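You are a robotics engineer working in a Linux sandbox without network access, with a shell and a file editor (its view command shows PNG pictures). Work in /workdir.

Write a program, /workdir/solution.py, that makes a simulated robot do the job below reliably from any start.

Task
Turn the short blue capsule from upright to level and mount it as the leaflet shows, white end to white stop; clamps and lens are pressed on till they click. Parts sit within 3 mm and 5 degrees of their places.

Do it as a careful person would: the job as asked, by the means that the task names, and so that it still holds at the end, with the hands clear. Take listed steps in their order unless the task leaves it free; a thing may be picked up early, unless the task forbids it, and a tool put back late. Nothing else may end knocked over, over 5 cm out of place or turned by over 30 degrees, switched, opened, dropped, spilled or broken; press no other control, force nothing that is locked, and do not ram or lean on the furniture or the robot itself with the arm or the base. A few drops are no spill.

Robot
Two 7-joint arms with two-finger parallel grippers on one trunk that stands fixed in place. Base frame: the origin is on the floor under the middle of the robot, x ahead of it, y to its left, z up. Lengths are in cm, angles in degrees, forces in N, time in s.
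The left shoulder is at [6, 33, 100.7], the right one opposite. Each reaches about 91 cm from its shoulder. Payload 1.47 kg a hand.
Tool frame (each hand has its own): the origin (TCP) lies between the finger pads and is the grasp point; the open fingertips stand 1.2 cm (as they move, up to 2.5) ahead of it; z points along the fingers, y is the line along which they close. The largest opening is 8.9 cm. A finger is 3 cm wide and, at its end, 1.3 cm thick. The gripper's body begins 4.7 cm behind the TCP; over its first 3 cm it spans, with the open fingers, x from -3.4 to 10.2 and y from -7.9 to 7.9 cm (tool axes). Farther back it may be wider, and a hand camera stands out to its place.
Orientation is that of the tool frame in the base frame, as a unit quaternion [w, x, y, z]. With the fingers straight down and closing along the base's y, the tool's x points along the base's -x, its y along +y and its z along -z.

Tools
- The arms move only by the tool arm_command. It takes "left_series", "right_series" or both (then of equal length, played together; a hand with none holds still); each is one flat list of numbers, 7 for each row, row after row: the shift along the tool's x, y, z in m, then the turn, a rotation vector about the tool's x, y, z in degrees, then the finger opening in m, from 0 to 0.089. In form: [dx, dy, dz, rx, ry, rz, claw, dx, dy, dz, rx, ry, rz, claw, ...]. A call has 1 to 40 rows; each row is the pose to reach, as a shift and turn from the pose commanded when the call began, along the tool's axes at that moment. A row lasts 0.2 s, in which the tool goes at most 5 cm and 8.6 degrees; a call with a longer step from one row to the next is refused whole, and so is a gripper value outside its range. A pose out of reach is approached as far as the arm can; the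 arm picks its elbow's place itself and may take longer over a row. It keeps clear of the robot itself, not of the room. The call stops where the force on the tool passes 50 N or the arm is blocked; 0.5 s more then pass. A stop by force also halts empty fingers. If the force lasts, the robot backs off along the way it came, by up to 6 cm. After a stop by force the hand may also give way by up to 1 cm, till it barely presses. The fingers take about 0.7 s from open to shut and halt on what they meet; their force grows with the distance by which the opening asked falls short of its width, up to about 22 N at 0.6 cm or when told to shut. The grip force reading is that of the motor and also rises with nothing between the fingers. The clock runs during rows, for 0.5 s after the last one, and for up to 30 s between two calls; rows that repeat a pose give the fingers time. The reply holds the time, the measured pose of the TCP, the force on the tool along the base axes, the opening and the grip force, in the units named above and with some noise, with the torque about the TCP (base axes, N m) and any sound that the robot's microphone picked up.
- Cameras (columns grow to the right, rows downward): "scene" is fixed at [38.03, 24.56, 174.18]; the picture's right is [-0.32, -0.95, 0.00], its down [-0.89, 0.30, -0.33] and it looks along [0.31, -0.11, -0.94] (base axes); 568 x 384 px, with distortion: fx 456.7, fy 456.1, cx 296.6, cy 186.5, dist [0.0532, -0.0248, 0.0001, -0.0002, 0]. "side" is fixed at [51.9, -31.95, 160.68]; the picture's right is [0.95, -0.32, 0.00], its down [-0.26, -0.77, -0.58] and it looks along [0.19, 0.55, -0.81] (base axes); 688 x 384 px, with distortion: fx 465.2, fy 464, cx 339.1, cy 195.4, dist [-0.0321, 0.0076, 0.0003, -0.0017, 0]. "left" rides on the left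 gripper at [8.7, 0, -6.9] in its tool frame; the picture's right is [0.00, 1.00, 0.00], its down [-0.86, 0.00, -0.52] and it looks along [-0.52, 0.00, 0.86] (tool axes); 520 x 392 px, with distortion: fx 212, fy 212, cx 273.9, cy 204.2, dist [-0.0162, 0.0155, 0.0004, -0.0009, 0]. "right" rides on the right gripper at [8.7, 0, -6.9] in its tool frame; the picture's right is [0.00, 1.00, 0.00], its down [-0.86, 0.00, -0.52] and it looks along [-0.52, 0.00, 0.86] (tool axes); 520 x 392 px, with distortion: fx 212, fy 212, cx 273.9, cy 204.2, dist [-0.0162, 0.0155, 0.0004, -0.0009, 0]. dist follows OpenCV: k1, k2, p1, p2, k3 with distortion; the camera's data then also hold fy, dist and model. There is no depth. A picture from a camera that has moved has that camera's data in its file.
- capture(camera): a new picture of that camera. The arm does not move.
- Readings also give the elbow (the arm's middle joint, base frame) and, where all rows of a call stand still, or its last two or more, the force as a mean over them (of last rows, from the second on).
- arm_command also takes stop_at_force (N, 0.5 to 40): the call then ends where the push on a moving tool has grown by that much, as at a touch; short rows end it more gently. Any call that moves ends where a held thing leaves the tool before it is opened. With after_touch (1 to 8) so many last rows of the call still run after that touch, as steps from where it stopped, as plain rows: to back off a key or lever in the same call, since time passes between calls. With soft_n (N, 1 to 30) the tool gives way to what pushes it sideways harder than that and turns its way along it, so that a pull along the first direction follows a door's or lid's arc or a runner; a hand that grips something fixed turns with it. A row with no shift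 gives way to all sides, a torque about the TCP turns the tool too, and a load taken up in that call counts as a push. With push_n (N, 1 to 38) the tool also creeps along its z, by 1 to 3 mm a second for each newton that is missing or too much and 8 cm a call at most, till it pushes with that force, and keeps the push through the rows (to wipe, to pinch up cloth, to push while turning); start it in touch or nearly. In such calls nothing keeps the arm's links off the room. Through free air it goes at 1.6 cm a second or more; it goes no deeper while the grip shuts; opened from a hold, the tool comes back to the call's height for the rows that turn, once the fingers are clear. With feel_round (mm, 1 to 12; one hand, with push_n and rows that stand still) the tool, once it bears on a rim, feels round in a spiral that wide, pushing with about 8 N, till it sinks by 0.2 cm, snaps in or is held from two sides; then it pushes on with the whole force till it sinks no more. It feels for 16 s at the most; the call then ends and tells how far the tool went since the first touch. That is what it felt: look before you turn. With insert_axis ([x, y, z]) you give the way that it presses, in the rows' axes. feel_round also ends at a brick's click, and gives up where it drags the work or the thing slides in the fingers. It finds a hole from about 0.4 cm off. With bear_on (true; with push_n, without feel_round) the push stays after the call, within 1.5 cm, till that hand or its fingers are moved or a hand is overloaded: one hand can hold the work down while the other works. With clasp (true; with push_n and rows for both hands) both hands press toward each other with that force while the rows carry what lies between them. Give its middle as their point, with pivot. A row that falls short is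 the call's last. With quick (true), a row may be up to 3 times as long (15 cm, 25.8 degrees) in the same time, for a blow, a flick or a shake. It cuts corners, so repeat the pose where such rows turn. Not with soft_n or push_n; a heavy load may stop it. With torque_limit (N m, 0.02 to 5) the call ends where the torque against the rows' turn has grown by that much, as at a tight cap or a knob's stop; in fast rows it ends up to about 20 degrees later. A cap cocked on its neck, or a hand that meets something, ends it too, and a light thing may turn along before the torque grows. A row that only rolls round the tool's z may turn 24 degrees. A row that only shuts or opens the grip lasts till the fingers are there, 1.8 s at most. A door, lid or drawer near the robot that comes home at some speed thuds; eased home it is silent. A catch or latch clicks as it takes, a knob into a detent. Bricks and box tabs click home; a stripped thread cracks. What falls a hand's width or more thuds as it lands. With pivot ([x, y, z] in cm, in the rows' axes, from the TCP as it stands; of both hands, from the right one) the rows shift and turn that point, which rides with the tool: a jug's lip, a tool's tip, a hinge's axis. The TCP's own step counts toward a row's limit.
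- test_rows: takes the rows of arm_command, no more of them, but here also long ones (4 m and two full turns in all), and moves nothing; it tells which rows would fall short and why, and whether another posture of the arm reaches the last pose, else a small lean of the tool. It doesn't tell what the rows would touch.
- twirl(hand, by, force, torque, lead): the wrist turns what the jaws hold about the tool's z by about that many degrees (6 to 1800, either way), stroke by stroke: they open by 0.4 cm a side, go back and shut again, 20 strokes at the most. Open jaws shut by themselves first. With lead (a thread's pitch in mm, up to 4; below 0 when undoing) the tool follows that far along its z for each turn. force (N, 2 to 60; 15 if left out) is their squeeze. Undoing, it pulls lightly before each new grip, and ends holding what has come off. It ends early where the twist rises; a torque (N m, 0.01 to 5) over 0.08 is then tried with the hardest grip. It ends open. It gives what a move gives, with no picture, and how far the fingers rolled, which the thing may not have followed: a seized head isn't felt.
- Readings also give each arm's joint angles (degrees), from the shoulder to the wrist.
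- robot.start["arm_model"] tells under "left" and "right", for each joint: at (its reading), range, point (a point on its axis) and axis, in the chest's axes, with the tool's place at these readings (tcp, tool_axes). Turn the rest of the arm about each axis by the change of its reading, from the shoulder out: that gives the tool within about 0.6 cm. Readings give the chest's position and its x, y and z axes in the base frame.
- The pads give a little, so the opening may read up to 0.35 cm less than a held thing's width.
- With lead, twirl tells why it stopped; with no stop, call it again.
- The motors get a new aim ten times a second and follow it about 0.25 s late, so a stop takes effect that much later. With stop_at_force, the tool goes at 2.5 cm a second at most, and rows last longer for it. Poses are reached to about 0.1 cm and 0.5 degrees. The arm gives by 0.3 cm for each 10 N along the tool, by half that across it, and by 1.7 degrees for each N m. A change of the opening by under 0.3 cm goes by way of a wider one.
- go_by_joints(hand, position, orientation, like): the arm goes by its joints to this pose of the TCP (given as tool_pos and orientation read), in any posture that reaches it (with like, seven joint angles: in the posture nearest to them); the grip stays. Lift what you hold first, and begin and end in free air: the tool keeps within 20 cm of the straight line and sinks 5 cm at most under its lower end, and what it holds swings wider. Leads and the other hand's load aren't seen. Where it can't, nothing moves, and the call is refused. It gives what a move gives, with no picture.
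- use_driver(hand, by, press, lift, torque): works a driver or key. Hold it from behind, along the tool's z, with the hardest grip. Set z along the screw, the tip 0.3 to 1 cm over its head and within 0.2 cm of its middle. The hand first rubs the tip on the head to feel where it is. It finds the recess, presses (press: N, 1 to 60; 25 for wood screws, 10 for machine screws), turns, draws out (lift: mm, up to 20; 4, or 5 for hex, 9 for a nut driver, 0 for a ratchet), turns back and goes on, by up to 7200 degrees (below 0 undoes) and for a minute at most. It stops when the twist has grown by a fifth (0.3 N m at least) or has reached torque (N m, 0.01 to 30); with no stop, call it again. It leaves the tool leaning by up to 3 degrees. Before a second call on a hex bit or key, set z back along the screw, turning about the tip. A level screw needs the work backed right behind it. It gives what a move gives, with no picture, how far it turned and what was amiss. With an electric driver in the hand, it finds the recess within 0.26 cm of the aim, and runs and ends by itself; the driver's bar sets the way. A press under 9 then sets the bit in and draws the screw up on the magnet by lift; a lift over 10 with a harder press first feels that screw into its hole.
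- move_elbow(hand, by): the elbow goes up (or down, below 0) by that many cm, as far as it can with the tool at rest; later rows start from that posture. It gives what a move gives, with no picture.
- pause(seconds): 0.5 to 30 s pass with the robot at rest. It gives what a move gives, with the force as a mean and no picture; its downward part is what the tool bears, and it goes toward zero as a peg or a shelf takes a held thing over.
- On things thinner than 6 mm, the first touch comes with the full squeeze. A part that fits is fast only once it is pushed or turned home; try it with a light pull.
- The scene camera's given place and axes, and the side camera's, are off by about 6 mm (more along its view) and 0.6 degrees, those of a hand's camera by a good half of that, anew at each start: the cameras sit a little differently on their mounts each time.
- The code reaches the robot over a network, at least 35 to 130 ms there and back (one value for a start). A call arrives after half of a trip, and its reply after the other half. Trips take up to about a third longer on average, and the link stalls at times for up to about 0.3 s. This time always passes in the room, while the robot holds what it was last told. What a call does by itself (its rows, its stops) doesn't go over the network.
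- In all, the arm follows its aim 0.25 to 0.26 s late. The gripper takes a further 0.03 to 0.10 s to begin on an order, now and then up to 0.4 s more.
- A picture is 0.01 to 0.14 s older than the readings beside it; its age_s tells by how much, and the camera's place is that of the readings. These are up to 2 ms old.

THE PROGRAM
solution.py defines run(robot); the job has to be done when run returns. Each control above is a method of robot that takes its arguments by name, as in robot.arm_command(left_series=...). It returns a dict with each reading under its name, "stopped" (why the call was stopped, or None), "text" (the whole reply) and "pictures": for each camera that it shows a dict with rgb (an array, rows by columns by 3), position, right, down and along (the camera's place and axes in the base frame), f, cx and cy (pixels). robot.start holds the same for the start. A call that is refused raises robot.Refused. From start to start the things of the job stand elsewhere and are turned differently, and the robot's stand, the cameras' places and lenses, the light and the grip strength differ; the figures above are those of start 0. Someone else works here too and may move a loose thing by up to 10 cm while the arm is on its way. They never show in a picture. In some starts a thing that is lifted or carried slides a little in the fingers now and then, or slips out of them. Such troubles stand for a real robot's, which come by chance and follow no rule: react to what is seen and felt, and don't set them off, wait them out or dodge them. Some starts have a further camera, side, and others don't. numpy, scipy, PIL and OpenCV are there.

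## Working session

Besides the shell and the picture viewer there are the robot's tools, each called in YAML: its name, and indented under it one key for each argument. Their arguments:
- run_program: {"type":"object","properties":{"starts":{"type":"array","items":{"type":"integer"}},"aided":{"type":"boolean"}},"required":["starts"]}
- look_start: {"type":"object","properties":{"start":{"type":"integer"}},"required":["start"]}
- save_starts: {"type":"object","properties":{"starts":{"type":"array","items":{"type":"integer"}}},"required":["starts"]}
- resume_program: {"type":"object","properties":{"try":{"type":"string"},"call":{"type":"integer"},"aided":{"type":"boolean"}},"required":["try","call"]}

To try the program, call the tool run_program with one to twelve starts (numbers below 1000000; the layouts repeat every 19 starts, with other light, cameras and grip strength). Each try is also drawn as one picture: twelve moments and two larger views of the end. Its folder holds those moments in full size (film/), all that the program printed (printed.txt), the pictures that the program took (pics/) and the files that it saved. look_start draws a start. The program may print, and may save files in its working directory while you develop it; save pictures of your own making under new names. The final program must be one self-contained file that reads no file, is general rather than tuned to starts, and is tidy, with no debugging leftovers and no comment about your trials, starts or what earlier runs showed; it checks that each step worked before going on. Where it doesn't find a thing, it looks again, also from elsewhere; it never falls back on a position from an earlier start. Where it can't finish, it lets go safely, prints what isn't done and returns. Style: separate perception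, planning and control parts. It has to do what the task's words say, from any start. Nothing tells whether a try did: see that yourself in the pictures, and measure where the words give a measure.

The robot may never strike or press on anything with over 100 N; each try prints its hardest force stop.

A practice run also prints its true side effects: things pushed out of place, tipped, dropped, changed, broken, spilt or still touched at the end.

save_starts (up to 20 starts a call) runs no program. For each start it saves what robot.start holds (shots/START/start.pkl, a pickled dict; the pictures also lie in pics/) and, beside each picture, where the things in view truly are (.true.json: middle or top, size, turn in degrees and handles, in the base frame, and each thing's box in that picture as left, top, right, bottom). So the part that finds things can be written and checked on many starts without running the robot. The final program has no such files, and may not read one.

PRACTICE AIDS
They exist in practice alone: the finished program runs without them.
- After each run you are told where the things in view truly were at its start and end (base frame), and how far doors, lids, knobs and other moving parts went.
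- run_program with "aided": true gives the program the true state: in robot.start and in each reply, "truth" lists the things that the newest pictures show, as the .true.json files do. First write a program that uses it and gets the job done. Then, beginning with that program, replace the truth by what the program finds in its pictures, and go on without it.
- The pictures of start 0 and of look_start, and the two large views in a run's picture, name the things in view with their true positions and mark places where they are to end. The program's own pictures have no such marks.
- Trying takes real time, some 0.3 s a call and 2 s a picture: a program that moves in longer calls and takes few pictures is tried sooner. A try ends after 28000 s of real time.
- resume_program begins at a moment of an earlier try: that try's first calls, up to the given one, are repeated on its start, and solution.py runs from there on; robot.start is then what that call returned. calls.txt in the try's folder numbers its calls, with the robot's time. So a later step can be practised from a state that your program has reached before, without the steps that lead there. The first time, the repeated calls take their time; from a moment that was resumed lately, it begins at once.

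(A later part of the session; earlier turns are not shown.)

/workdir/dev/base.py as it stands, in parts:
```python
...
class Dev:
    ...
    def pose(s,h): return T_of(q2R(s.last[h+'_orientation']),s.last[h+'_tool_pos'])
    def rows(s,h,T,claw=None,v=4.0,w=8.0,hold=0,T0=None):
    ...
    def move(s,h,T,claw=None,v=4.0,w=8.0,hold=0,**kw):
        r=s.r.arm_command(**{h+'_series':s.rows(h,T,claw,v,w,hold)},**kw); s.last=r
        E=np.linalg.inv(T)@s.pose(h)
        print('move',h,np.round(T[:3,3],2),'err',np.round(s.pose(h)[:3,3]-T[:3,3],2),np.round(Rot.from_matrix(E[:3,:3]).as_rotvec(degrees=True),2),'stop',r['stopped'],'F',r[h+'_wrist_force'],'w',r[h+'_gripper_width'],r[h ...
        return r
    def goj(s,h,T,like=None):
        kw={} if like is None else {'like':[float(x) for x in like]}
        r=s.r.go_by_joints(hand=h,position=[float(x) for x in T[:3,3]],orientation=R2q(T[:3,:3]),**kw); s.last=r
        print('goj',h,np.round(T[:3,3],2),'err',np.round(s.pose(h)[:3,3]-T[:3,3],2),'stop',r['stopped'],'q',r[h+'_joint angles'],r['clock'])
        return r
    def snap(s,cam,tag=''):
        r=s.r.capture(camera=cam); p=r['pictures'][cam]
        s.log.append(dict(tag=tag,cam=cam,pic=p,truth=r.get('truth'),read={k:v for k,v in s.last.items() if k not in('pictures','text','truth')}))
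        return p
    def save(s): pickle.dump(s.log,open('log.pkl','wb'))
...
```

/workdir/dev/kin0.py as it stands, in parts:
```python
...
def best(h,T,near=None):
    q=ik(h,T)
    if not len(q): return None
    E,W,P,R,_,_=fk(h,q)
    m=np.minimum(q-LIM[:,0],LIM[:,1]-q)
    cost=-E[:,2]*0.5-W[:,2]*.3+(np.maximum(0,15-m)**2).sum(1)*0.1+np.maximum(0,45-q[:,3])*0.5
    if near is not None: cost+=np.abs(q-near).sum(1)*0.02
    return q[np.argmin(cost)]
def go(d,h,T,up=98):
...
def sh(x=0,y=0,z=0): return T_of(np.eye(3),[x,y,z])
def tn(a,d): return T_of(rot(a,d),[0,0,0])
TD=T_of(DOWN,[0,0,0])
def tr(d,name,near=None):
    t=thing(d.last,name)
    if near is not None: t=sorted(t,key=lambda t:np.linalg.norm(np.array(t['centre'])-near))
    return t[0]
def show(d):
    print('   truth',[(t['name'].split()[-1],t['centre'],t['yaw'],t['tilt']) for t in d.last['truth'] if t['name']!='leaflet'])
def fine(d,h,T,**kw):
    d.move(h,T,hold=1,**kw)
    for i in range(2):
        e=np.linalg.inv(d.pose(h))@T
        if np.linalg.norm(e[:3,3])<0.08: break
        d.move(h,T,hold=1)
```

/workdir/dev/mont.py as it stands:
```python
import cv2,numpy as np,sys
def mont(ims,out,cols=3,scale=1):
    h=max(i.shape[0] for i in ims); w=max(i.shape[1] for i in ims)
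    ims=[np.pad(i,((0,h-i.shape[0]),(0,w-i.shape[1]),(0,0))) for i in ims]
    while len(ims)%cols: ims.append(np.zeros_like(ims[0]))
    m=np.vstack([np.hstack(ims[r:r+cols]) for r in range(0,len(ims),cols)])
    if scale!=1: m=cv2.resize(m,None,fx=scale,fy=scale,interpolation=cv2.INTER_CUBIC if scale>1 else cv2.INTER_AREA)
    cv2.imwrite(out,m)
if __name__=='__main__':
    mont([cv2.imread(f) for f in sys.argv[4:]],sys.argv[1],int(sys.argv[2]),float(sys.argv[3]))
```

View /workdir/m1.png

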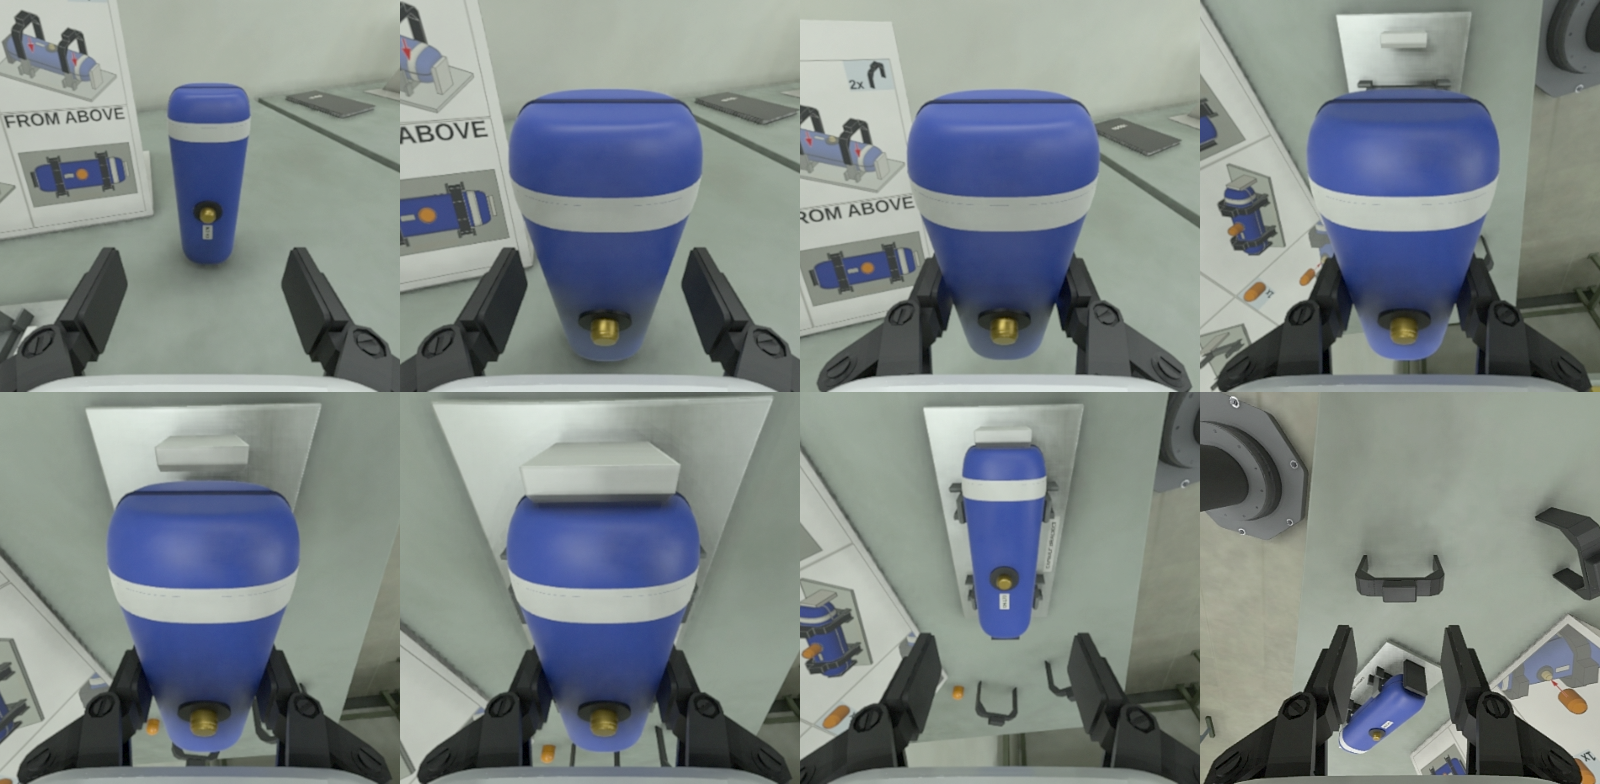

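```bash
cd /workdir; sed -n 17,23p runs/006_start13/calls.txt; cd dev; cat > e5.py <<'E'
def brief(d,h,r):
    print(h,r[h+'_tool_pos'],'F',r[h+'_wrist_force'],'M',r[h+'_wrist_torque'],'w',r[h+'_gripper_width'],r['stopped'] and r['stopped'][:70],[l for l in r['text'].split('\n') if not l.startswith(('left_','right_','chest','clock','right joints','left joints','stopped'))], [k for k in r if k not in d.r.start and 'joints allow' not in k])
def step(d,h,v,**kw):
    T=d.pose(h); r=d.r.arm_command(**{h+'_series':d.rows(h,sh(*v)@T,hold=3)},**kw); d.last=r; brief(d,h,r); return r
def run(robot):
    d=Dev(robot); h='right'; d.claw[h]=0.0
    for i in range(9):
        step(d,h,(0,0,-0.15)); print(tr(d,'blue')['centre'],tr(d,'bracket')['centre'])
        if d.last[h+'_wrist_force'][2]>30: break
    for i in range(5):
        step(d,h,(0,0,0.2)); print(tr(d,'blue')['centre'],tr(d,'bracket')['centre'])
    for i in range(3):
        d.last=r=robot.pause(seconds=1); brief(d,h,r); print(d.snap(h)['position'])
    for i in range(6):
        step(d,h,(0.2,0,0)); print(tr(d,'blue')['centre'],tr(d,'bracket')['centre'])
        if abs(d.last[h+'_wrist_force'][0])>15: break
E
cat base.py kin0.py e5.py > ../solution.py
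```

```text
17 25.0 s capture
18 28.9 s arm_command
19 29.0 s capture
20 30.7 s arm_command
21 30.9 s capture
22 32.5 s arm_command
23 32.7 s capture
```

resume_program:
  try: "006_start13"
  call: 19
  aided: true

```text
start 13: the program crashed; ended at 29 s after 0 calls; force stops 0; side effects: cm capsule is still touched; picture: runs/007_start13/film.png
truly, at the start (base frame, cm): capsule bracket middle [63.0, -9.2, 76.6], turned -107.0 degrees; short blue capsule middle [66.1, -32.4, 82.5], turned 158.0 degrees; black strap clamp middle [73.5, 20.0, 77.5], turned -129.0 degrees; black strap clamp middle [59.0, 13.3, 77.5], turned -72.0 degrees; orange lens middle [81.3, 18.8, 75.1], turned -56.0 degrees
truly, at the end (base frame, cm): capsule bracket middle [63.0, -9.2, 76.6], turned -107.0 degrees; short blue capsule middle [63.0, -9.1, 78.5], turned -107.0 degrees; black strap clamp middle [73.5, 20.0, 77.5], turned -129.0 degrees; black strap clamp middle [59.0, 13.3, 77.5], turned -72.0 degrees; orange lens middle [81.3, 18.8, 75.1], turned -56.0 degrees; leaflet middle [87.2, -8.8, 87.3], turned -99.0 degrees
Traceback (most recent call last):
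  File "solution.py", line 117, in run
    d=Dev(robot); h='right'; d.claw[h]=0.0
  File "solution.py", line 12, in __init__
    s.r=robot; s.last=robot.start; s.claw={h:min(0.089,robot.start[h+'_gripper_width']/100) for h in('left','right')}; s.log=[]
                                                       ~~~~~~~~~~~^^^^^^^^^^^^^^^^^^^^
KeyError: 'left_gripper_width'
```

resume_program:
  try: "006_start13"
  call: 18
  aided: true

```text
start 13: the program ran to its end; ended at 64 s after 26 calls; force stops 0; side effects: cm capsule is still touched; picture: runs/008_start13/film.png
truly, at the start (base frame, cm): capsule bracket middle [63.0, -9.2, 76.6], turned -107.0 degrees; short blue capsule middle [66.1, -32.4, 82.5], turned 158.0 degrees; black strap clamp middle [73.5, 20.0, 77.5], turned -129.0 degrees; black strap clamp middle [59.0, 13.3, 77.5], turned -72.0 degrees; orange lens middle [81.3, 18.8, 75.1], turned -56.0 degrees
truly, at the end (base frame, cm): capsule bracket middle [63.8, -9.1, 76.6], turned -107.0 degrees; short blue capsule middle [63.8, -9.0, 78.5], turned -107.0 degrees; black strap clamp middle [73.5, 20.0, 77.5], turned -129.0 degrees; black strap clamp middle [59.0, 13.3, 77.5], turned -72.0 degrees; orange lens middle [81.3, 18.8, 75.1], turned -56.0 degrees; leaflet middle [87.2, -8.8, 87.3], turned -99.0 degrees
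-3.1, 18.9] M [-0.11, 0.33, 0.11] w 5.58 None [] ['left_mean force', 'right_mean force']
[63.0, -9.1, 78.5] [63.0, -9.2, 76.6]
right [62.97, -9.19, 78.57] F [-8.5, -3.7, 20.6] M [-0.11, 0.29, 0.1] w 5.58 None [] ['left_mean force', 'right_mean force']
[63.0, -9.1, 78.5] [63.0, -9.2, 76.6]
right [62.97, -9.18, 78.57] F [-4.4, -2.1, 16.4] M [-0.11, 0.26, 0.1] w 5.58 None [] ['left_mean force', 'right_mean force']
[63.0, -9.1, 78.5] [63.0, -9.1, 76.6]
right [62.97, -9.17, 78.57] F [-2.9, -2.1, 14.2] M [-0.08, 0.2, 0.09] w 5.58 None [] ['left_mean force', 'right_mean force']
[63.0, -9.1, 78.5] [63.0, -9.1, 76.6]
right [62.97, -9.17, 78.57] F [-3.5, -1.2, 10.6] M [-0.01, 0.15, 0.07] w 5.58 None [] ['left_mean force', 'right_mean force']
[63.0, -9.1, 78.5] [63.0, -9.1, 76.6]
right [62.97, -9.17, 78.57] F [-2.1, -0.7, 8.0] M [0.0, 0.11, 0.1] w 5.58 None [] ['left_mean force', 'right_mean force']
[63.0, -9.1, 78.5] [63.0, -9.1, 76.6]
right [62.94, -9.19, 78.57] F [0.9, 0.6, 4.1] M [-0.01, 0.0, 0.02] w 5.58 None [] ['left_mean force', 'right_mean force']
[63.0, -9.1, 78.5] [63.0, -9.1, 76.6]
right [62.93, -9.19, 78.57] F [1.4, 0.6, 3.5] M [0.0, 0.06, 0.03] w 5.58 None [] ['left_mean force', 'right_mean force']
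[ 60.1  -18.49  83.86]
right [62.92, -9.19, 78.57] F [1.3, 0.3, 4.6] M [0.01, 0.0, 0.01] w 5.58 None [] ['left_mean force', 'right_mean force']
[ 60.1  -18.49  83.86]
right [62.92, -9.2, 78.57] F [0.9, 0.8, 3.7] M [0.02, 0.01, -0.03] w 5.58 None [] ['left_mean force', 'right_mean force']
[ 60.09 -18.5   83.86]
right [62.97, -9.2, 78.57] F [-3.6, -1.0, 6.5] M [0.06, 0.11, 0.05] w 5.58 None [] ['left_mean force', 'right_mean force']
[63.0, -9.1, 78.5] [63.0, -9.1, 76.6]
right [62.98, -9.19, 78.57] F [-7.8, -1.4, 8.5] M [0.09, 0.09, 0.01] w 5.58 None [] ['left_mean force', 'right_mean force']
[63.0, -9.1, 78.5] [63.0, -9.1, 76.6]
right [63.2, -9.15, 78.65] F [-8.2, -1.7, 9.7] M [0.4, -0.05, 0.22] w 5.58 None [] ['left_mean force', 'right_mean force']
[63.2, -9.1, 78.5] [63.1, -9.1, 76.6]
right [63.32, -9.24, 78.6] F [-8.8, -1.5, 8.6] M [0.3, 0.02, 0.36] w 5.58 None [] ['left_mean force', 'right_mean force']
[63.3, -9.1, 78.5] [63.3, -9.1, 76.6]
right [63.46, -9.14, 78.6] F [-9.7, 0.0, 9.5] M [-0.16, 0.17, -0.21] w 5.58 None [] ['left_mean force', 'right_mean force']
[63.5, -9.0, 78.5] [63.4, -9.1, 76.6]
right [63.85, -9.19, 78.58] F [-7.1, 0.6, 8.1] M [0.07, 0.13, 0.06] w 5.58 None [] ['left_mean force', 'right_mean force']
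[63.8, -9.0, 78.5] [63.8, -9.1, 76.6]
```

```bash
cd /workdir; cat $(ls -d runs/* | tail -1)/printed.txt | cut -c1-220
```

```text
right [62.87, -9.2, 78.67] F [-0.4, 0.1, 2.3] M [0.06, 0.04, -0.02] w 5.58 None [] ['left_mean force', 'right_mean force']
[62.9, -9.2, 78.5] [63.0, -9.2, 76.6]
right [62.88, -9.2, 78.67] F [-1.4, -1.0, 6.5] M [0.04, 0.11, 0.0] w 5.58 None [] ['left_mean force', 'right_mean force']
[63.0, -9.2, 78.5] [63.0, -9.2, 76.6]
right [62.9, -9.19, 78.66] F [-2.5, -0.7, 6.7] M [0.03, 0.13, 0.01] w 5.58 None [] ['left_mean force', 'right_mean force']
[63.0, -9.2, 78.5] [63.0, -9.2, 76.6]
right [62.9, -9.19, 78.67] F [-1.6, -0.5, 7.3] M [-0.04, 0.14, -0.02] w 5.58 None [] ['left_mean force', 'right_mean force']
[63.0, -9.2, 78.5] [63.0, -9.2, 76.6]
right [62.91, -9.18, 78.66] F [-3.2, -1.0, 11.6] M [-0.02, 0.18, 0.03] w 5.58 None [] ['left_mean force', 'right_mean force']
[63.0, -9.1, 78.5] [63.0, -9.2, 76.6]
right [62.92, -9.17, 78.66] F [-4.8, -1.7, 14.6] M [-0.03, 0.2, 0.08] w 5.58 None [] ['left_mean force', 'right_mean force']
[63.0, -9.1, 78.5] [63.0, -9.2, 76.6]
right [62.94, -9.16, 78.66] F [-5.6, -2.7, 15.4] M [-0.1, 0.3, 0.04] w 5.58 None [] ['left_mean force', 'right_mean force']
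[63.0, -9.1, 78.5] [63.0, -9.2, 76.6]
right [62.95, -9.15, 78.66] F [-8.0, -3.1, 18.9] M [-0.11, 0.33, 0.11] w 5.58 None [] ['left_mean force', 'right_mean force']
[63.0, -9.1, 78.5] [63.0, -9.2, 76.6]
right [62.97, -9.19, 78.57] F [-8.5, -3.7, 20.6] M [-0.11, 0.29, 0.1] w 5.58 None [] ['left_mean force', 'right_mean force']
[63.0, -9.1, 78.5] [63.0, -9.2, 76.6]
right [62.97, -9.18, 78.57] F [-4.4, -2.1, 16.4] M [-0.11, 0.26, 0.1] w 5.58 None [] ['left_mean force', 'right_mean force']
[63.0, -9.1, 78.5] [63.0, -9.1, 76.6]
right [62.97, -9.17, 78.57] F [-2.9, -2.1, 14.2] M [-0.08, 0.2, 0.09] w 5.58 None [] ['left_mean force', 'right_mean force']
[63.0, -9.1, 78.5] [63.0, -9.1, 76.6]
right [62.97, -9.17, 78.57] F [-3.5, -1.2, 10.6] M [-0.01, 0.15, 0.07] w 5.58 None [] ['left_mean force', 'right_mean force']
[63.0, -9.1, 78.5] [63.0, -9.1, 76.6]
right [62.97, -9.17, 78.57] F [-2.1, -0.7, 8.0] M [0.0, 0.11, 0.1] w 5.58 None [] ['left_mean force', 'right_mean force']
[63.0, -9.1, 78.5] [63.0, -9.1, 76.6]
right [62.94, -9.19, 78.57] F [0.9, 0.6, 4.1] M [-0.01, 0.0, 0.02] w 5.58 None [] ['left_mean force', 'right_mean force']
[63.0, -9.1, 78.5] [63.0, -9.1, 76.6]
right [62.93, -9.19, 78.57] F [1.4, 0.6, 3.5] M [0.0, 0.06, 0.03] w 5.58 None [] ['left_mean force', 'right_mean force']
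[ 60.1  -18.49  83.86]
right [62.92, -9.19, 78.57] F [1.3, 0.3, 4.6] M [0.01, 0.0, 0.01] w 5.58 None [] ['left_mean force', 'right_mean force']
[ 60.1  -18.49  83.86]
right [62.92, -9.2, 78.57] F [0.9, 0.8, 3.7] M [0.02, 0.01, -0.03] w 5.58 None [] ['left_mean force', 'right_mean force']
[ 60.09 -18.5   83.86]
right [62.97, -9.2, 78.57] F [-3.6, -1.0, 6.5] M [0.06, 0.11, 0.05] w 5.58 None [] ['left_mean force', 'right_mean force']
[63.0, -9.1, 78.5] [63.0, -9.1, 76.6]
right [62.98, -9.19, 78.57] F [-7.8, -1.4, 8.5] M [0.09, 0.09, 0.01] w 5.58 None [] ['left_mean force', 'right_mean force']
[63.0, -9.1, 78.5] [63.0, -9.1, 76.6]
right [63.2, -9.15, 78.65] F [-8.2, -1.7, 9.7] M [0.4, -0.05, 0.22] w 5.58 None [] ['left_mean force', 'right_mean force']
[63.2, -9.1, 78.5] [63.1, -9.1, 76.6]
right [63.32, -9.24, 78.6] F [-8.8, -1.5, 8.6] M [0.3, 0.02, 0.36] w 5.58 None [] ['left_mean force', 'right_mean force']
[63.3, -9.1, 78.5] [63.3, -9.1, 76.6]
right [63.46, -9.14, 78.6] F [-9.7, 0.0, 9.5] M [-0.16, 0.17, -0.21] w 5.58 None [] ['left_mean force', 'right_mean force']
[63.5, -9.0, 78.5] [63.4, -9.1, 76.6]
right [63.85, -9.19, 78.58] F [-7.1, 0.6, 8.1] M [0.07, 0.13, 0.06] w 5.58 None [] ['left_mean force', 'right_mean force']
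[63.8, -9.0, 78.5] [63.8, -9.1, 76.6]
```

```bash
cd /workdir/dev; sed -n 1,4p e5.py >> kin0.py; cat > e6.py <<'E'
def run(robot):
    d=Dev(robot); h='left'; d.claw[h]=0.05
    b=tr(d,'bracket'); B=sh(b['centre'][0],b['centre'][1],74)@tn('z',b['yaw'])
    k=tr(d,'clamp',[59,13,77]); K=sh(k['centre'][0],k['centre'][1],74)@tn('z',k['yaw'])
    G=sh(0,0,6.0+0.1)@TD@sh(0,0,-2.5)
    fine(d,h,K@G,v=1.5); d.snap(h)
    d.move(h,d.pose(h),claw=0.0,hold=4); d.snap(h); show(d)
    d.move(h,sh(0,0,10)@d.pose(h),v=2); d.snap(h); show(d)
    P=B@sh(-4.6,0,0.6)@G
    Tu=sh(0,0,10)@P; d.goj(h,Tu,best(h,Tu,np.array(d.last['left_joint angles']))); d.snap(h); show(d)
    fine(d,h,sh(0,0,4.2)@P,v=2); d.snap(h); show(d)
    d.move(h,sh(0,0,-0.5)@P,v=0.3,stop_at_force=3); d.snap(h); show(d)
    for i in range(16):
        step(d,h,(0,0,-0.2)); print(tr(d,'clamp',B[:3,3])['centre'],tr(d,'bracket')['centre'])
        if d.last[h+'_wrist_force'][2]>32: break
    d.snap(h)
    for i in range(10):
        step(d,h,(0,0,0.3)); print(tr(d,'clamp',B[:3,3])['centre'],tr(d,'bracket')['centre'])
        if d.last[h+'_wrist_force'][2]<-3: break
    d.save()
E
cat base.py kin0.py e6.py > ../solution.py
```

```text
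(no output)
```

resume_program:
  try: "006_start13"
  call: 29
  aided: true

```text
start 13: the program ran to its end; ended at 96 s after 38 calls; force stops 0; side effects: cm strap1 is still touched; picture: runs/009_start13/film.png
truly, at the start (base frame, cm): capsule bracket middle [63.0, -9.2, 76.6], turned -107.0 degrees; short blue capsule middle [66.1, -32.4, 82.5], turned 158.0 degrees; black strap clamp middle [73.5, 20.0, 77.5], turned -129.0 degrees; black strap clamp middle [59.0, 13.3, 77.5], turned -72.0 degrees; orange lens middle [81.3, 18.8, 75.1], turned -56.0 degrees
truly, at the end (base frame, cm): capsule bracket middle [63.0, -9.2, 76.6], turned -107.0 degrees; short blue capsule middle [63.0, -9.2, 78.5], turned -107.0 degrees; black strap clamp middle [73.5, 20.0, 77.5], turned -129.0 degrees; black strap clamp middle [64.3, -4.8, 78.4], turned -107.0 degrees; orange lens middle [81.3, 18.8, 75.1], turned -56.0 degrees; leaflet middle [87.2, -8.8, 87.3], turned -99.0 degrees
-9.2, 76.6]
left [64.22, -4.76, 83.52] F [-2.8, 2.4, 8.0] M [0.04, 0.1, -0.01] w 2.79 None [] []
[64.3, -4.7, 78.4] [63.0, -9.2, 76.6]
left [64.22, -4.76, 83.52] F [-5.0, 3.1, 9.6] M [0.09, 0.14, 0.02] w 2.79 None [] []
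[64.3, -4.7, 78.4] [63.0, -9.2, 76.6]
left [64.22, -4.76, 83.52] F [-6.5, 5.2, 13.1] M [0.13, 0.2, 0.02] w 2.79 None [] []
[64.3, -4.8, 78.4] [63.0, -9.2, 76.6]
left [64.23, -4.76, 83.51] F [-6.4, 4.3, 16.3] M [0.15, 0.23, 0.01] w 2.79 None [] []
[64.3, -4.8, 78.4] [63.0, -9.2, 76.6]
left [64.23, -4.76, 83.51] F [-8.7, 5.5, 18.5] M [0.14, 0.31, 0.0] w 2.79 None [] []
[64.3, -4.8, 78.4] [63.0, -9.2, 76.6]
left [64.23, -4.77, 83.51] F [-9.3, 7.3, 21.2] M [0.21, 0.34, -0.01] w 2.79 None [] []
[64.3, -4.8, 78.4] [63.0, -9.2, 76.6]
left [64.24, -4.77, 83.51] F [-11.9, 7.4, 23.0] M [0.24, 0.4, -0.01] w 2.79 None [] []
[64.3, -4.8, 78.4] [63.0, -9.2, 76.6]
left [64.24, -4.77, 83.51] F [-12.0, 8.4, 27.1] M [0.27, 0.47, 0.01] w 2.79 None [] []
[64.3, -4.8, 78.4] [63.0, -9.2, 76.6]
left [64.25, -4.78, 83.51] F [-14.1, 8.9, 28.8] M [0.34, 0.44, 0.01] w 2.79 None [] []
[64.3, -4.8, 78.4] [63.0, -9.2, 76.6]
left [64.25, -4.78, 83.51] F [-14.9, 11.2, 29.5] M [0.32, 0.5, 0.03] w 2.79 None [] []
[64.3, -4.8, 78.4] [63.0, -9.2, 76.6]
left [64.26, -4.79, 83.48] F [-16.3, 11.7, 33.9] M [0.29, 0.52, -0.04] w 2.79 None [] []
[64.3, -4.8, 78.4] [63.0, -9.2, 76.6]
left [64.38, -4.8, 83.64] F [-15.7, 9.8, 28.7] M [0.31, 0.44, -0.01] w 2.79 None [] []
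[64.3, -4.8, 78.4] [63.0, -9.2, 76.6]
left [64.38, -4.81, 83.64] F [-10.7, 8.1, 25.1] M [0.24, 0.4, 0.01] w 2.79 None [] []
[64.3, -4.8, 78.4] [63.0, -9.2, 76.6]
left [64.38, -4.81, 83.64] F [-8.3, 6.7, 21.1] M [0.23, 0.33, -0.03] w 2.79 None [] []
[64.3, -4.8, 78.4] [63.0, -9.2, 76.6]
left [64.38, -4.81, 83.64] F [-7.5, 5.0, 17.4] M [0.12, 0.23, -0.03] w 2.79 None [] []
[64.3, -4.8, 78.4] [63.0, -9.2, 76.6]
left [64.38, -4.81, 83.64] F [-6.7, 4.5, 12.9] M [0.12, 0.17, 0.01] w 2.79 None [] []
[64.3, -4.8, 78.4] [63.0, -9.2, 76.6]
left [64.38, -4.81, 83.64] F [-5.5, 3.5, 10.2] M [0.05, 0.03, 0.03] w 2.79 None [] []
[64.3, -4.8, 78.4] [63.0, -9.2, 76.6]
left [64.38, -4.81, 83.64] F [-2.2, 1.6, 5.6] M [0.01, -0.01, -0.03] w 2.79 None [] []
[64.3, -4.8, 78.4] [63.0, -9.2, 76.6]
left [64.37, -4.82, 83.64] F [1.5, 1.2, 2.3] M [0.02, -0.15, -0.01] w 2.79 None [] []
[64.3, -4.8, 78.4] [63.0, -9.2, 76.6]
left [64.28, -4.89, 83.55] F [0.6, 0.2, -3.9] M [-0.02, -0.09, 0.2] w 2.79 None [] []
[64.3, -4.8, 78.4] [63.0, -9.2, 76.6]
```

```bash
cd /workdir; cat $(ls -d runs/* | tail -1)/printed.txt | sed "s/ q \[[^]]*\]//; s/\['left_mean force', 'right_mean force'\]//; s/('bracket.*('clamp/('clamp/; s/, ('lens.*//" | cut -c1-220 | head -42
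```

```text
move left [59.  13.3 82.6] err [-0.05  0.09  0.08] [-0.07 -0.09 -0.07] stop None F [-1.2, -0.3, 0.1] w 5.0 0.0 []
move left [59.  13.3 82.6] err [ 0.   -0.02  0.05] [-0.13 -0.19 -0.07] stop None F [-0.3, 0.0, 0.2] w 5.0 0.0 []
move left [59.   13.28 82.65] err [0.   0.   0.01] [ 0. -0. -0.] stop None F [0.3, 0.1, -0.3] w 2.79 28.2 []
   truth [('clamp', [59.0, 13.3, 77.5], -72.0, 0)
move left [59.   13.28 92.66] err [-0.04  0.    0.03] [ 0. -0. -0.] stop None F [-0.8, -0.3, -0.5] w 2.79 27.8 []
   truth [('clamp', [59.1, 13.4, 87.5], -72.0, 0)
goj left [64.34 -4.8  93.2 ] err [-0.02 -0.08 -0.05] stop None 55.7
   truth [('clamp', [64.3, -4.7, 88.1], -107.0, 0)
move left [64.34 -4.8  87.4 ] err [0.1  0.13 0.01] [0.12 0.23 0.41] stop None F [-0.2, 0.4, 0.0] w 2.79 27.7 []
move left [64.34 -4.8  87.4 ] err [-0.06 -0.01  0.07] [-0.21 -0.3  -0.17] stop None F [-0.3, -1.0, -0.2] w 2.79 28.1 []
move left [64.34 -4.8  87.4 ] err [ 0.08 -0.01  0.  ] [ 0.18  0.14 -0.17] stop None F [-0.3, -0.2, 0.2] w 2.79 28.1 []
   truth [('clamp', [64.4, -4.7, 82.3], -107.0, 0)
move left [64.34 -4.8  82.7 ] err [-0.13  0.05  0.82] [ 0.09  0.07 -0.17] stop stopped in row 14 (left hand): the force on the tool changed by as much as was asked; the commanded pose now lies on the row's line, as far a
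   truth [('clamp', [64.3, -4.7, 78.4], -107.0, 0)
left [64.21, -4.75, 83.52] F [-0.1, 0.7, 2.1] M [-0.05, 0.0, 0.0] w 2.79 None [] []
[64.3, -4.7, 78.4] [63.0, -9.2, 76.6]
left [64.21, -4.76, 83.52] F [-2.6, 2.0, 5.5] M [0.03, 0.04, 0.01] w 2.79 None [] []
[64.3, -4.7, 78.4] [63.0, -9.2, 76.6]
left [64.22, -4.76, 83.52] F [-2.8, 2.4, 8.0] M [0.04, 0.1, -0.01] w 2.79 None [] []
[64.3, -4.7, 78.4] [63.0, -9.2, 76.6]
left [64.22, -4.76, 83.52] F [-5.0, 3.1, 9.6] M [0.09, 0.14, 0.02] w 2.79 None [] []
[64.3, -4.7, 78.4] [63.0, -9.2, 76.6]
left [64.22, -4.76, 83.52] F [-6.5, 5.2, 13.1] M [0.13, 0.2, 0.02] w 2.79 None [] []
[64.3, -4.8, 78.4] [63.0, -9.2, 76.6]
left [64.23, -4.76, 83.51] F [-6.4, 4.3, 16.3] M [0.15, 0.23, 0.01] w 2.79 None [] []
[64.3, -4.8, 78.4] [63.0, -9.2, 76.6]
left [64.23, -4.76, 83.51] F [-8.7, 5.5, 18.5] M [0.14, 0.31, 0.0] w 2.79 None [] []
[64.3, -4.8, 78.4] [63.0, -9.2, 76.6]
left [64.23, -4.77, 83.51] F [-9.3, 7.3, 21.2] M [0.21, 0.34, -0.01] w 2.79 None [] []
[64.3, -4.8, 78.4] [63.0, -9.2, 76.6]
left [64.24, -4.77, 83.51] F [-11.9, 7.4, 23.0] M [0.24, 0.4, -0.01] w 2.79 None [] []
[64.3, -4.8, 78.4] [63.0, -9.2, 76.6]
left [64.24, -4.77, 83.51] F [-12.0, 8.4, 27.1] M [0.27, 0.47, 0.01] w 2.79 None [] []
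[64.3, -4.8, 78.4] [63.0, -9.2, 76.6]
left [64.25, -4.78, 83.51] F [-14.1, 8.9, 28.8] M [0.34, 0.44, 0.01] w 2.79 None [] []
[64.3, -4.8, 78.4] [63.0, -9.2, 76.6]
left [64.25, -4.78, 83.51] F [-14.9, 11.2, 29.5] M [0.32, 0.5, 0.03] w 2.79 None [] []
[64.3, -4.8, 78.4] [63.0, -9.2, 76.6]
left [64.26, -4.79, 83.48] F [-16.3, 11.7, 33.9] M [0.29, 0.52, -0.04] w 2.79 None [] []
[64.3, -4.8, 78.4] [63.0, -9.2, 76.6]
left [64.38, -4.8, 83.64] F [-15.7, 9.8, 28.7] M [0.31, 0.44, -0.01] w 2.79 None [] []
[64.3, -4.8, 78.4] [63.0, -9.2, 76.6]
```

```bash
cd /workdir; grep -n 'stopped in' runs/009_start13/printed.txt | cut -c180-; grep -ci click runs/009_start13/printed.txt runs/006_start13/printed.txt; sed -n 40,47p runs/009_start13/calls.txt; python3 -c "
import cv2,sys,pickle,numpy as np
sys.path.insert(0,'dev')
from mont import mont
L=pickle.load(open('runs/009_start13/log.pkl','rb'))
g=lambda x:(255*(x[...,::-1]/255.)**0.6).astype('uint8')
mont([g(l['pic']['rgb'])[40:,140:400] for l in [L[i] for i in (1,3,4,6)]],'m1.png',4,1.5)
"
```

```text
ed pose now lies on the row's line, as far along as the tool got F [-0.2, 0.1, -0.7] w 2.79 28.0 q [37.8, 55.7, -9.4, 55.2, 8.3, 69.7, 102.8] ['heard: snap', "stopped in row 14 (left hand): the force on the tool changed by as much as was asked; the commanded pose now lies on the row's line, as far along as the tool got"]
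runs/009_start13/printed.txt:0
runs/006_start13/printed.txt:0
40 58.4 s arm_command
41 59.5 s arm_command
42 59.6 s capture
43 63.1 s arm_command
44 63.3 s capture
45 64.8 s arm_command
46 66.2 s arm_command
47 67.7 s arm_command
```

View /workdir/m1.png

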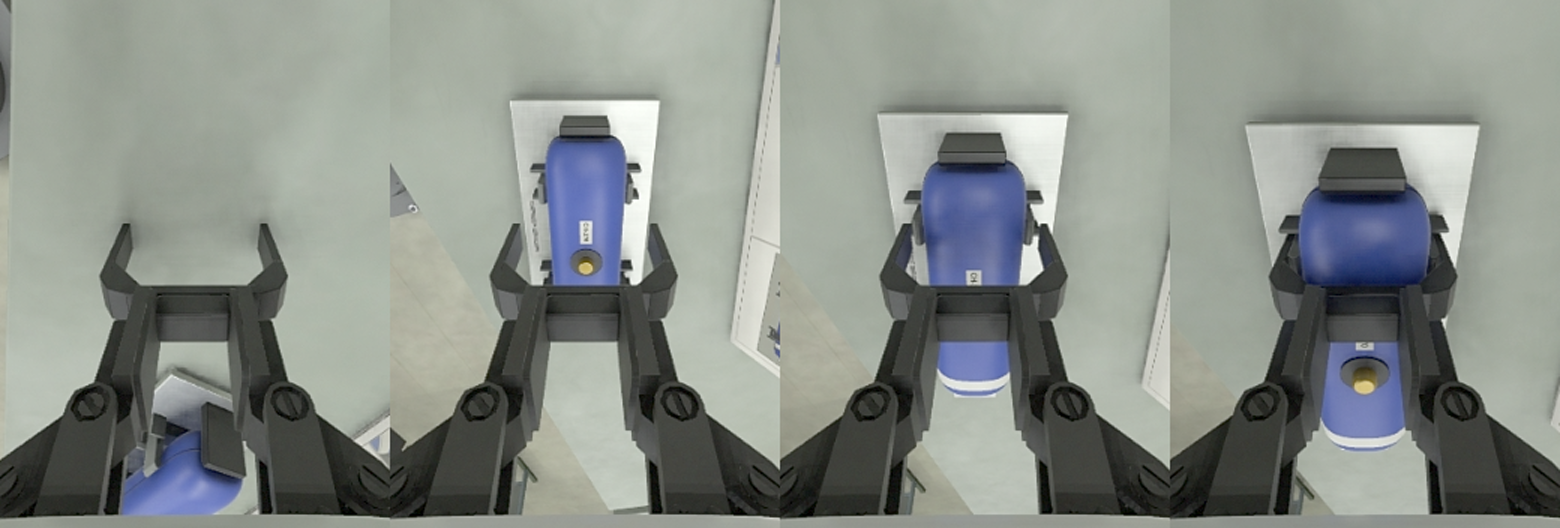

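```bash
cd /workdir/dev; cat > e7.py <<'E'
def run(robot):
    d=Dev(robot); h='left'; print([k for k in robot.start])
    d.move(h,d.pose(h),claw=0.045,hold=2)
    b=tr(d,'bracket'); B=sh(b['centre'][0],b['centre'][1],74)@tn('z',b['yaw'])
    k=tr(d,'lens'); K=sh(k['centre'][0],k['centre'][1],74)@tn('z',-11)
    G=sh(0,0,0.75)@tn('y',-20)@TD@sh(0,0,-2.5)
    go(d,h,K@G@sh(0,0,-5),92); d.snap(h)
    k=tr(d,'lens'); K=sh(k['centre'][0],k['centre'][1],74)@tn('z',-11)
    fine(d,h,K@G,v=1.5); d.snap(h)
    d.move(h,d.pose(h),claw=0.0,hold=4); d.snap(h); show(d)
    k=tr(d,'lens'); K=sh(k['centre'][0],k['centre'][1],74)@tn('z',-11); G=np.linalg.inv(K)@d.pose(h)
    d.move(h,sh(0,0,16)@d.pose(h),v=2); d.snap(h); show(d)
    P=sh(*b['centre'][:2],80.45)@tn('z',-36)@G
    Tu=sh(0,0,8)@P; d.goj(h,Tu,best(h,Tu,np.array(d.last['left_joint angles']))); d.snap(h); show(d)
    fine(d,h,sh(0,0,1.2)@P,v=2); d.snap(h); show(d)
    for i in range(26):
        step(d,h,(0,0,-0.15)); print(tr(d,'lens')['centre'],tr(d,'lens')['tilt'])
        if d.last[h+'_wrist_force'][2]>20: break
    d.snap(h)
    for i in range(10):
        step(d,h,(0,0,0.4)); print(tr(d,'lens')['centre'],tr(d,'bracket')['centre'])
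        if d.last[h+'_wrist_force'][2]<-6: break
    d.save()
E
cat base.py kin0.py e7.py > ../solution.py
```

```text
(no output)
```

resume_program:
  try: "009_start13"
  call: 43
  aided: true

```text
start 13: the program ran to its end; ended at 124 s after 46 calls; force stops 0; side effects: cm lens is still touched; picture: runs/010_start13/film.png
truly, at the start (base frame, cm): capsule bracket middle [63.0, -9.2, 76.6], turned -107.0 degrees; short blue capsule middle [66.1, -32.4, 82.5], turned 158.0 degrees; black strap clamp middle [73.5, 20.0, 77.5], turned -129.0 degrees; black strap clamp middle [59.0, 13.3, 77.5], turned -72.0 degrees; orange lens middle [81.3, 18.8, 75.1], turned -56.0 degrees
truly, at the end (base frame, cm): capsule bracket middle [62.9, -9.2, 76.6], turned -107.0 degrees; short blue capsule middle [62.9, -9.3, 81.0], turned -107.0 degrees; black strap clamp middle [73.5, 20.0, 77.5], turned -129.0 degrees; black strap clamp middle [64.3, -4.8, 80.8], turned -107.0 degrees; orange lens middle [63.0, -9.3, 84.0], turned -80.0 degrees; leaflet middle [87.2, -8.8, 87.3], turned -99.0 degrees
]
[63.0, -9.3, 81.5] 0
left [62.18, -8.74, 83.68] F [-7.0, 5.6, 12.9] M [0.1, 0.14, 0.03] w 2.15 None [] ['left_mean force', 'right_mean force']
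[63.0, -9.3, 81.5] 0
left [62.18, -8.74, 83.67] F [-6.0, 5.1, 13.4] M [0.06, 0.1, -0.03] w 2.15 None [] ['left_mean force', 'right_mean force']
[63.0, -9.3, 81.5] 0
left [62.19, -8.74, 83.68] F [-7.1, 5.0, 15.0] M [0.05, 0.11, 0.04] w 2.15 None [] ['left_mean force', 'right_mean force']
[63.0, -9.3, 81.5] 1
left [62.33, -8.69, 83.66] F [-7.3, 5.8, 16.1] M [0.02, 0.15, -0.01] w 2.15 None [] ['left_mean force', 'right_mean force']
[63.0, -9.3, 81.5] 1
left [62.34, -8.7, 83.66] F [-7.8, 6.5, 18.6] M [0.06, 0.13, 0.01] w 2.15 None [] ['left_mean force', 'right_mean force']
[63.1, -9.3, 81.5] 1
left [62.36, -8.7, 83.66] F [-9.5, 7.3, 21.3] M [-0.03, 0.13, -0.01] w 2.15 None [] ['left_mean force', 'right_mean force']
[63.1, -9.3, 81.5] 1
left [62.37, -8.71, 83.66] F [-7.5, 5.9, 15.9] M [-0.06, 0.19, 0.01] w 2.15 None [] ['left_mean force', 'right_mean force']
[63.1, -9.3, 81.5] [63.0, -9.2, 76.6]
left [62.38, -8.72, 83.67] F [-4.2, 3.3, 10.1] M [-0.11, 0.09, -0.01] w 2.15 None [] ['left_mean force', 'right_mean force']
[63.1, -9.3, 81.5] [63.0, -9.2, 76.6]
left [62.38, -8.72, 83.67] F [-1.0, 2.4, 5.9] M [-0.12, 0.02, 0.03] w 2.15 None [] ['left_mean force', 'right_mean force']
[63.1, -9.3, 81.6] [63.0, -9.2, 76.6]
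left [62.34, -8.72, 83.7] F [1.4, 1.5, 0.6] M [-0.07, -0.05, 0.07] w 2.15 None [] ['left_mean force', 'right_mean force']
[63.1, -9.3, 81.6] [63.0, -9.2, 76.6]
left [62.25, -8.79, 83.89] F [0.5, 0.2, -1.2] M [0.05, 0.01, 0.01] w 2.15 None [] ['left_mean force', 'right_mean force']
[63.0, -9.3, 81.8] [62.9, -9.2, 76.6]
left [62.23, -8.84, 84.39] F [-0.2, -0.5, -1.4] M [0.0, -0.01, 0.03] w 2.15 None [] ['left_mean force', 'right_mean force']
[63.0, -9.3, 82.3] [62.9, -9.2, 76.6]
left [62.14, -8.76, 84.65] F [0.4, 0.7, -1.4] M [0.01, -0.02, -0.03] w 2.15 None [] ['left_mean force', 'right_mean force']
[63.0, -9.3, 82.6] [62.9, -9.2, 76.6]
left [62.25, -8.84, 85.07] F [0.8, 0.6, -2.5] M [0.01, 0.0, 0.01] w 2.15 None [] ['left_mean force', 'right_mean force']
[63.0, -9.3, 83.1] [62.9, -9.2, 76.6]
left [62.26, -8.71, 85.57] F [-0.2, 0.2, -0.9] M [-0.02, 0.02, -0.03] w 2.15 None [] ['left_mean force', 'right_mean force']
[63.0, -9.3, 83.5] [62.9, -9.2, 76.6]
left [62.22, -8.73, 86.09] F [-0.8, 0.3, -2.0] M [0.0, -0.03, 0.01] w 2.15 None [] ['left_mean force', 'right_mean force']
[63.0, -9.3, 84.0] [62.9, -9.2, 76.6]
```

```bash
cd /workdir; cat $(ls -d runs/* | tail -1)/printed.txt | sed "s/ q \[[^]]*\]//; s/\['left_mean force', 'right_mean force'\]//; s/('bracket.*('lens/('lens/" | cut -c1-420 | head -52 | grep -v '^move\|^goj'
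```

```text
['stopped', 'text', 'clock', 'left_tool_pos', 'left_orientation', 'left_wrist_force', 'left_wrist_torque', 'left_gripper_width', 'left_finger_force', 'left_joint angles', 'left_elbow', 'right_tool_pos', 'right_orientation', 'right_wrist_force', 'right_wrist_torque', 'right_gripper_width', 'right_finger_force', 'right_joint angles', 'right_elbow', "left joints allow a turn about the tool's z of", 'chest position', 'ch
   truth [('lens', [81.3, 18.8, 75.1], -56.0, 0)]
   truth [('lens', [81.4, 18.9, 90.9], -55.0, 0)]
   truth [('lens', [63.0, -9.2, 89.5], -80.0, 0)]
   truth [('lens', [63.0, -9.3, 82.8], -81.0, 0)]
left [62.22, -8.69, 84.73] F [-0.1, 0.4, -0.3] M [-0.01, 0.02, 0.0] w 2.15 None [] 
[63.0, -9.3, 82.7] 0
left [62.32, -8.76, 84.48] F [-0.2, -0.1, -0.5] M [-0.02, -0.01, 0.02] w 2.15 None [] 
[63.0, -9.3, 82.5] 0
left [62.24, -8.71, 84.34] F [-0.1, -0.7, 1.2] M [0.04, 0.02, -0.01] w 2.15 None [] 
[63.0, -9.3, 82.3] 0
left [62.38, -8.77, 84.24] F [-0.3, 0.3, -1.1] M [-0.02, 0.01, -0.01] w 2.15 None [] 
[63.0, -9.3, 82.2] 0
left [62.26, -8.65, 84.21] F [-0.5, 0.3, 0.9] M [0.0, 0.0, 0.01] w 2.15 None [] 
[63.0, -9.3, 82.1] 0
left [62.17, -8.73, 83.94] F [0.5, -0.4, -0.2] M [0.04, 0.0, -0.05] w 2.15 None [] 
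[63.0, -9.3, 81.9] 0
left [62.23, -8.73, 83.75] F [0.8, -0.1, 0.0] M [0.01, 0.01, 0.0] w 2.15 None [] 
[63.0, -9.3, 81.7] 0
left [62.24, -8.72, 83.7] F [0.0, -0.2, 1.2] M [-0.01, -0.01, 0.03] w 2.15 None [] 
[63.0, -9.3, 81.6] 0
left [62.14, -8.72, 83.68] F [-0.2, 1.2, 0.8] M [0.02, 0.01, -0.01] w 2.15 None ['heard: snap'] ['left_mean force', 'right_mean force', 'heard']
[63.0, -9.2, 81.5] 0
left [62.16, -8.73, 83.69] F [-2.0, 3.7, 5.2] M [0.05, 0.1, -0.01] w 2.15 None [] 
[63.0, -9.2, 81.5] 0
left [62.17, -8.73, 83.69] F [-4.0, 3.0, 7.1] M [0.06, 0.1, 0.06] w 2.15 None [] 
[63.0, -9.3, 81.5] 0
left [62.17, -8.74, 83.68] F [-2.7, 4.3, 9.0] M [0.07, 0.12, 0.01] w 2.15 None [] 
[63.0, -9.3, 81.5] 0
left [62.17, -8.74, 83.68] F [-4.7, 6.2, 10.4] M [0.08, 0.11, 0.0] w 2.15 None [] 
[63.0, -9.3, 81.5] 0
left [62.18, -8.74, 83.68] F [-7.0, 5.6, 12.9] M [0.1, 0.14, 0.03] w 2.15 None [] 
[63.0, -9.3, 81.5] 0
left [62.18, -8.74, 83.67] F [-6.0, 5.1, 13.4] M [0.06, 0.1, -0.03] w 2.15 None [] 
[63.0, -9.3, 81.5] 0
left [62.19, -8.74, 83.68] F [-7.1, 5.0, 15.0] M [0.05, 0.11, 0.04] w 2.15 None [] 
[63.0, -9.3, 81.5] 1
left [62.33, -8.69, 83.66] F [-7.3, 5.8, 16.1] M [0.02, 0.15, -0.01] w 2.15 None [] 
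[63.0, -9.3, 81.5] 1
left [62.34, -8.7, 83.66] F [-7.8, 6.5, 18.6] M [0.06, 0.13, 0.01] w 2.15 None [] 
[63.1, -9.3, 81.5] 1
left [62.36, -8.7, 83.66] F [-9.5, 7.3, 21.3] M [-0.03, 0.13, -0.01] w 2.15 None [] 
```

```bash
cd /workdir/dev; tail -1 ../runs/009_start13/calls.txt; cat > e8.py <<'E'
def run(robot):
    d=Dev(robot); h='left'; d.claw[h]=0.0; print(robot.start.get('heard'))
    for i in range(14):
        r=robot.arm_command(left_series=d.rows(h,sh(0,0,0.15)@d.pose(h),hold=3)); d.last=r
        print(r[h+'_tool_pos'][2],r[h+'_wrist_force'],r.get('heard'),tr(d,'clamp',[63,-9,77])['centre'][2],tr(d,'blue')['centre'][2],tr(d,'blue')['tilt'],tr(d,'bracket')['centre'][2],tr(d,'bracket')['tilt'])
E
cat base.py kin0.py e8.py > ../solution.py
```

```text
67 95.6 s arm_command
```

resume_program:
  try: "009_start13"
  call: 43
  aided: true

```text
start 13: the program ran to its end; ended at 84 s after 14 calls; force stops 0; side effects: cm strap1 is still touched; picture: runs/011_start13/film.png
truly, at the start (base frame, cm): capsule bracket middle [63.0, -9.2, 76.6], turned -107.0 degrees; short blue capsule middle [66.1, -32.4, 82.5], turned 158.0 degrees; black strap clamp middle [73.5, 20.0, 77.5], turned -129.0 degrees; black strap clamp middle [59.0, 13.3, 77.5], turned -72.0 degrees; orange lens middle [81.3, 18.8, 75.1], turned -56.0 degrees
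truly, at the end (base frame, cm): capsule bracket middle [63.0, -9.2, 76.6], turned -107.0 degrees; short blue capsule middle [63.0, -9.2, 78.5], turned -107.0 degrees; black strap clamp middle [73.5, 20.0, 77.5], turned -129.0 degrees; black strap clamp middle [64.3, -4.8, 80.6], turned -107.0 degrees; orange lens middle [81.3, 18.8, 75.1], turned -56.0 degrees; leaflet middle [87.2, -8.8, 87.3], turned -99.0 degrees
None
83.76 [-0.1, -0.4, -0.1] None 78.7 78.5 0 76.6 0
83.98 [-0.3, 0.0, 0.1] None 78.9 78.5 0 76.6 0
84.12 [-0.4, -0.5, 0.5] None 79.0 78.5 0 76.6 0
84.2 [-0.3, 0.9, -0.5] None 79.1 78.5 0 76.6 0
84.38 [-0.2, 0.7, -0.1] None 79.3 78.5 0 76.6 0
84.62 [0.3, 0.8, 0.0] None 79.4 78.5 0 76.6 0
84.63 [0.0, 0.0, -0.2] None 79.6 78.5 0 76.6 0
84.86 [0.1, -0.5, 0.3] None 79.8 78.5 0 76.6 0
84.93 [0.3, -0.4, 0.4] None 79.9 78.5 0 76.6 0
85.2 [-0.9, 0.7, 0.5] None 80.1 78.5 0 76.6 0
85.3 [0.6, -0.5, 0.3] None 80.2 78.5 0 76.6 0
85.52 [-0.1, -0.1, -0.1] None 80.3 78.5 0 76.6 0
85.58 [0.5, 0.2, -0.4] None 80.5 78.5 0 76.6 0
85.7 [0.5, 0.8, -0.3] None 80.6 78.5 0 76.6 0
```

resume_program:
  try: "009_start13"
  call: 67
  aided: true

```text
start 13: the program ran to its end; ended at 116 s after 14 calls; force stops 0; side effects: cm strap1 is still touched; picture: runs/012_start13/film.png
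truly, at the start (base frame, cm): capsule bracket middle [63.0, -9.2, 76.6], turned -107.0 degrees; short blue capsule middle [66.1, -32.4, 82.5], turned 158.0 degrees; black strap clamp middle [73.5, 20.0, 77.5], turned -129.0 degrees; black strap clamp middle [59.0, 13.3, 77.5], turned -72.0 degrees; orange lens middle [81.3, 18.8, 75.1], turned -56.0 degrees
truly, at the end (base frame, cm): capsule bracket middle [63.0, -9.0, 78.5], turned -107.0 degrees; short blue capsule middle [63.0, -9.1, 80.4], turned -107.0 degrees; black strap clamp middle [73.5, 20.0, 77.5], turned -129.0 degrees; black strap clamp middle [64.3, -4.7, 80.5], turned -107.0 degrees; orange lens middle [81.3, 18.8, 75.1], turned -56.0 degrees; leaflet middle [87.2, -8.8, 87.3], turned -99.0 degrees
None
83.59 [0.5, 0.7, -5.2] None 78.6 78.6 0 76.7 0
83.81 [0.6, -0.2, -6.3] None 78.7 78.7 1 76.8 1
83.99 [0.0, -0.7, -6.3] None 78.9 78.9 1 77.0 1
84.16 [0.0, -0.5, -6.3] None 79.0 79.0 1 77.1 1
84.34 [-0.3, 0.3, -6.6] None 79.2 79.2 1 77.3 1
84.37 [-0.5, 0.7, -5.4] None 79.3 79.3 1 77.4 1
84.56 [-0.7, 0.7, -6.4] None 79.5 79.5 1 77.5 1
84.75 [-0.9, 0.4, -6.0] None 79.6 79.6 1 77.7 1
84.88 [-0.2, 0.1, -6.9] None 79.8 79.8 1 77.8 1
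85.01 [-0.1, 0.5, -6.1] None 79.9 79.8 1 77.9 1
85.19 [0.4, -0.2, -6.2] None 80.1 80.0 1 78.1 1
85.42 [-0.2, -0.6, -6.4] None 80.2 80.2 2 78.2 2
85.42 [0.4, 0.1, -6.4] None 80.3 80.2 2 78.3 2
85.65 [0.7, -0.5, -5.3] None 80.5 80.4 2 78.5 2
```

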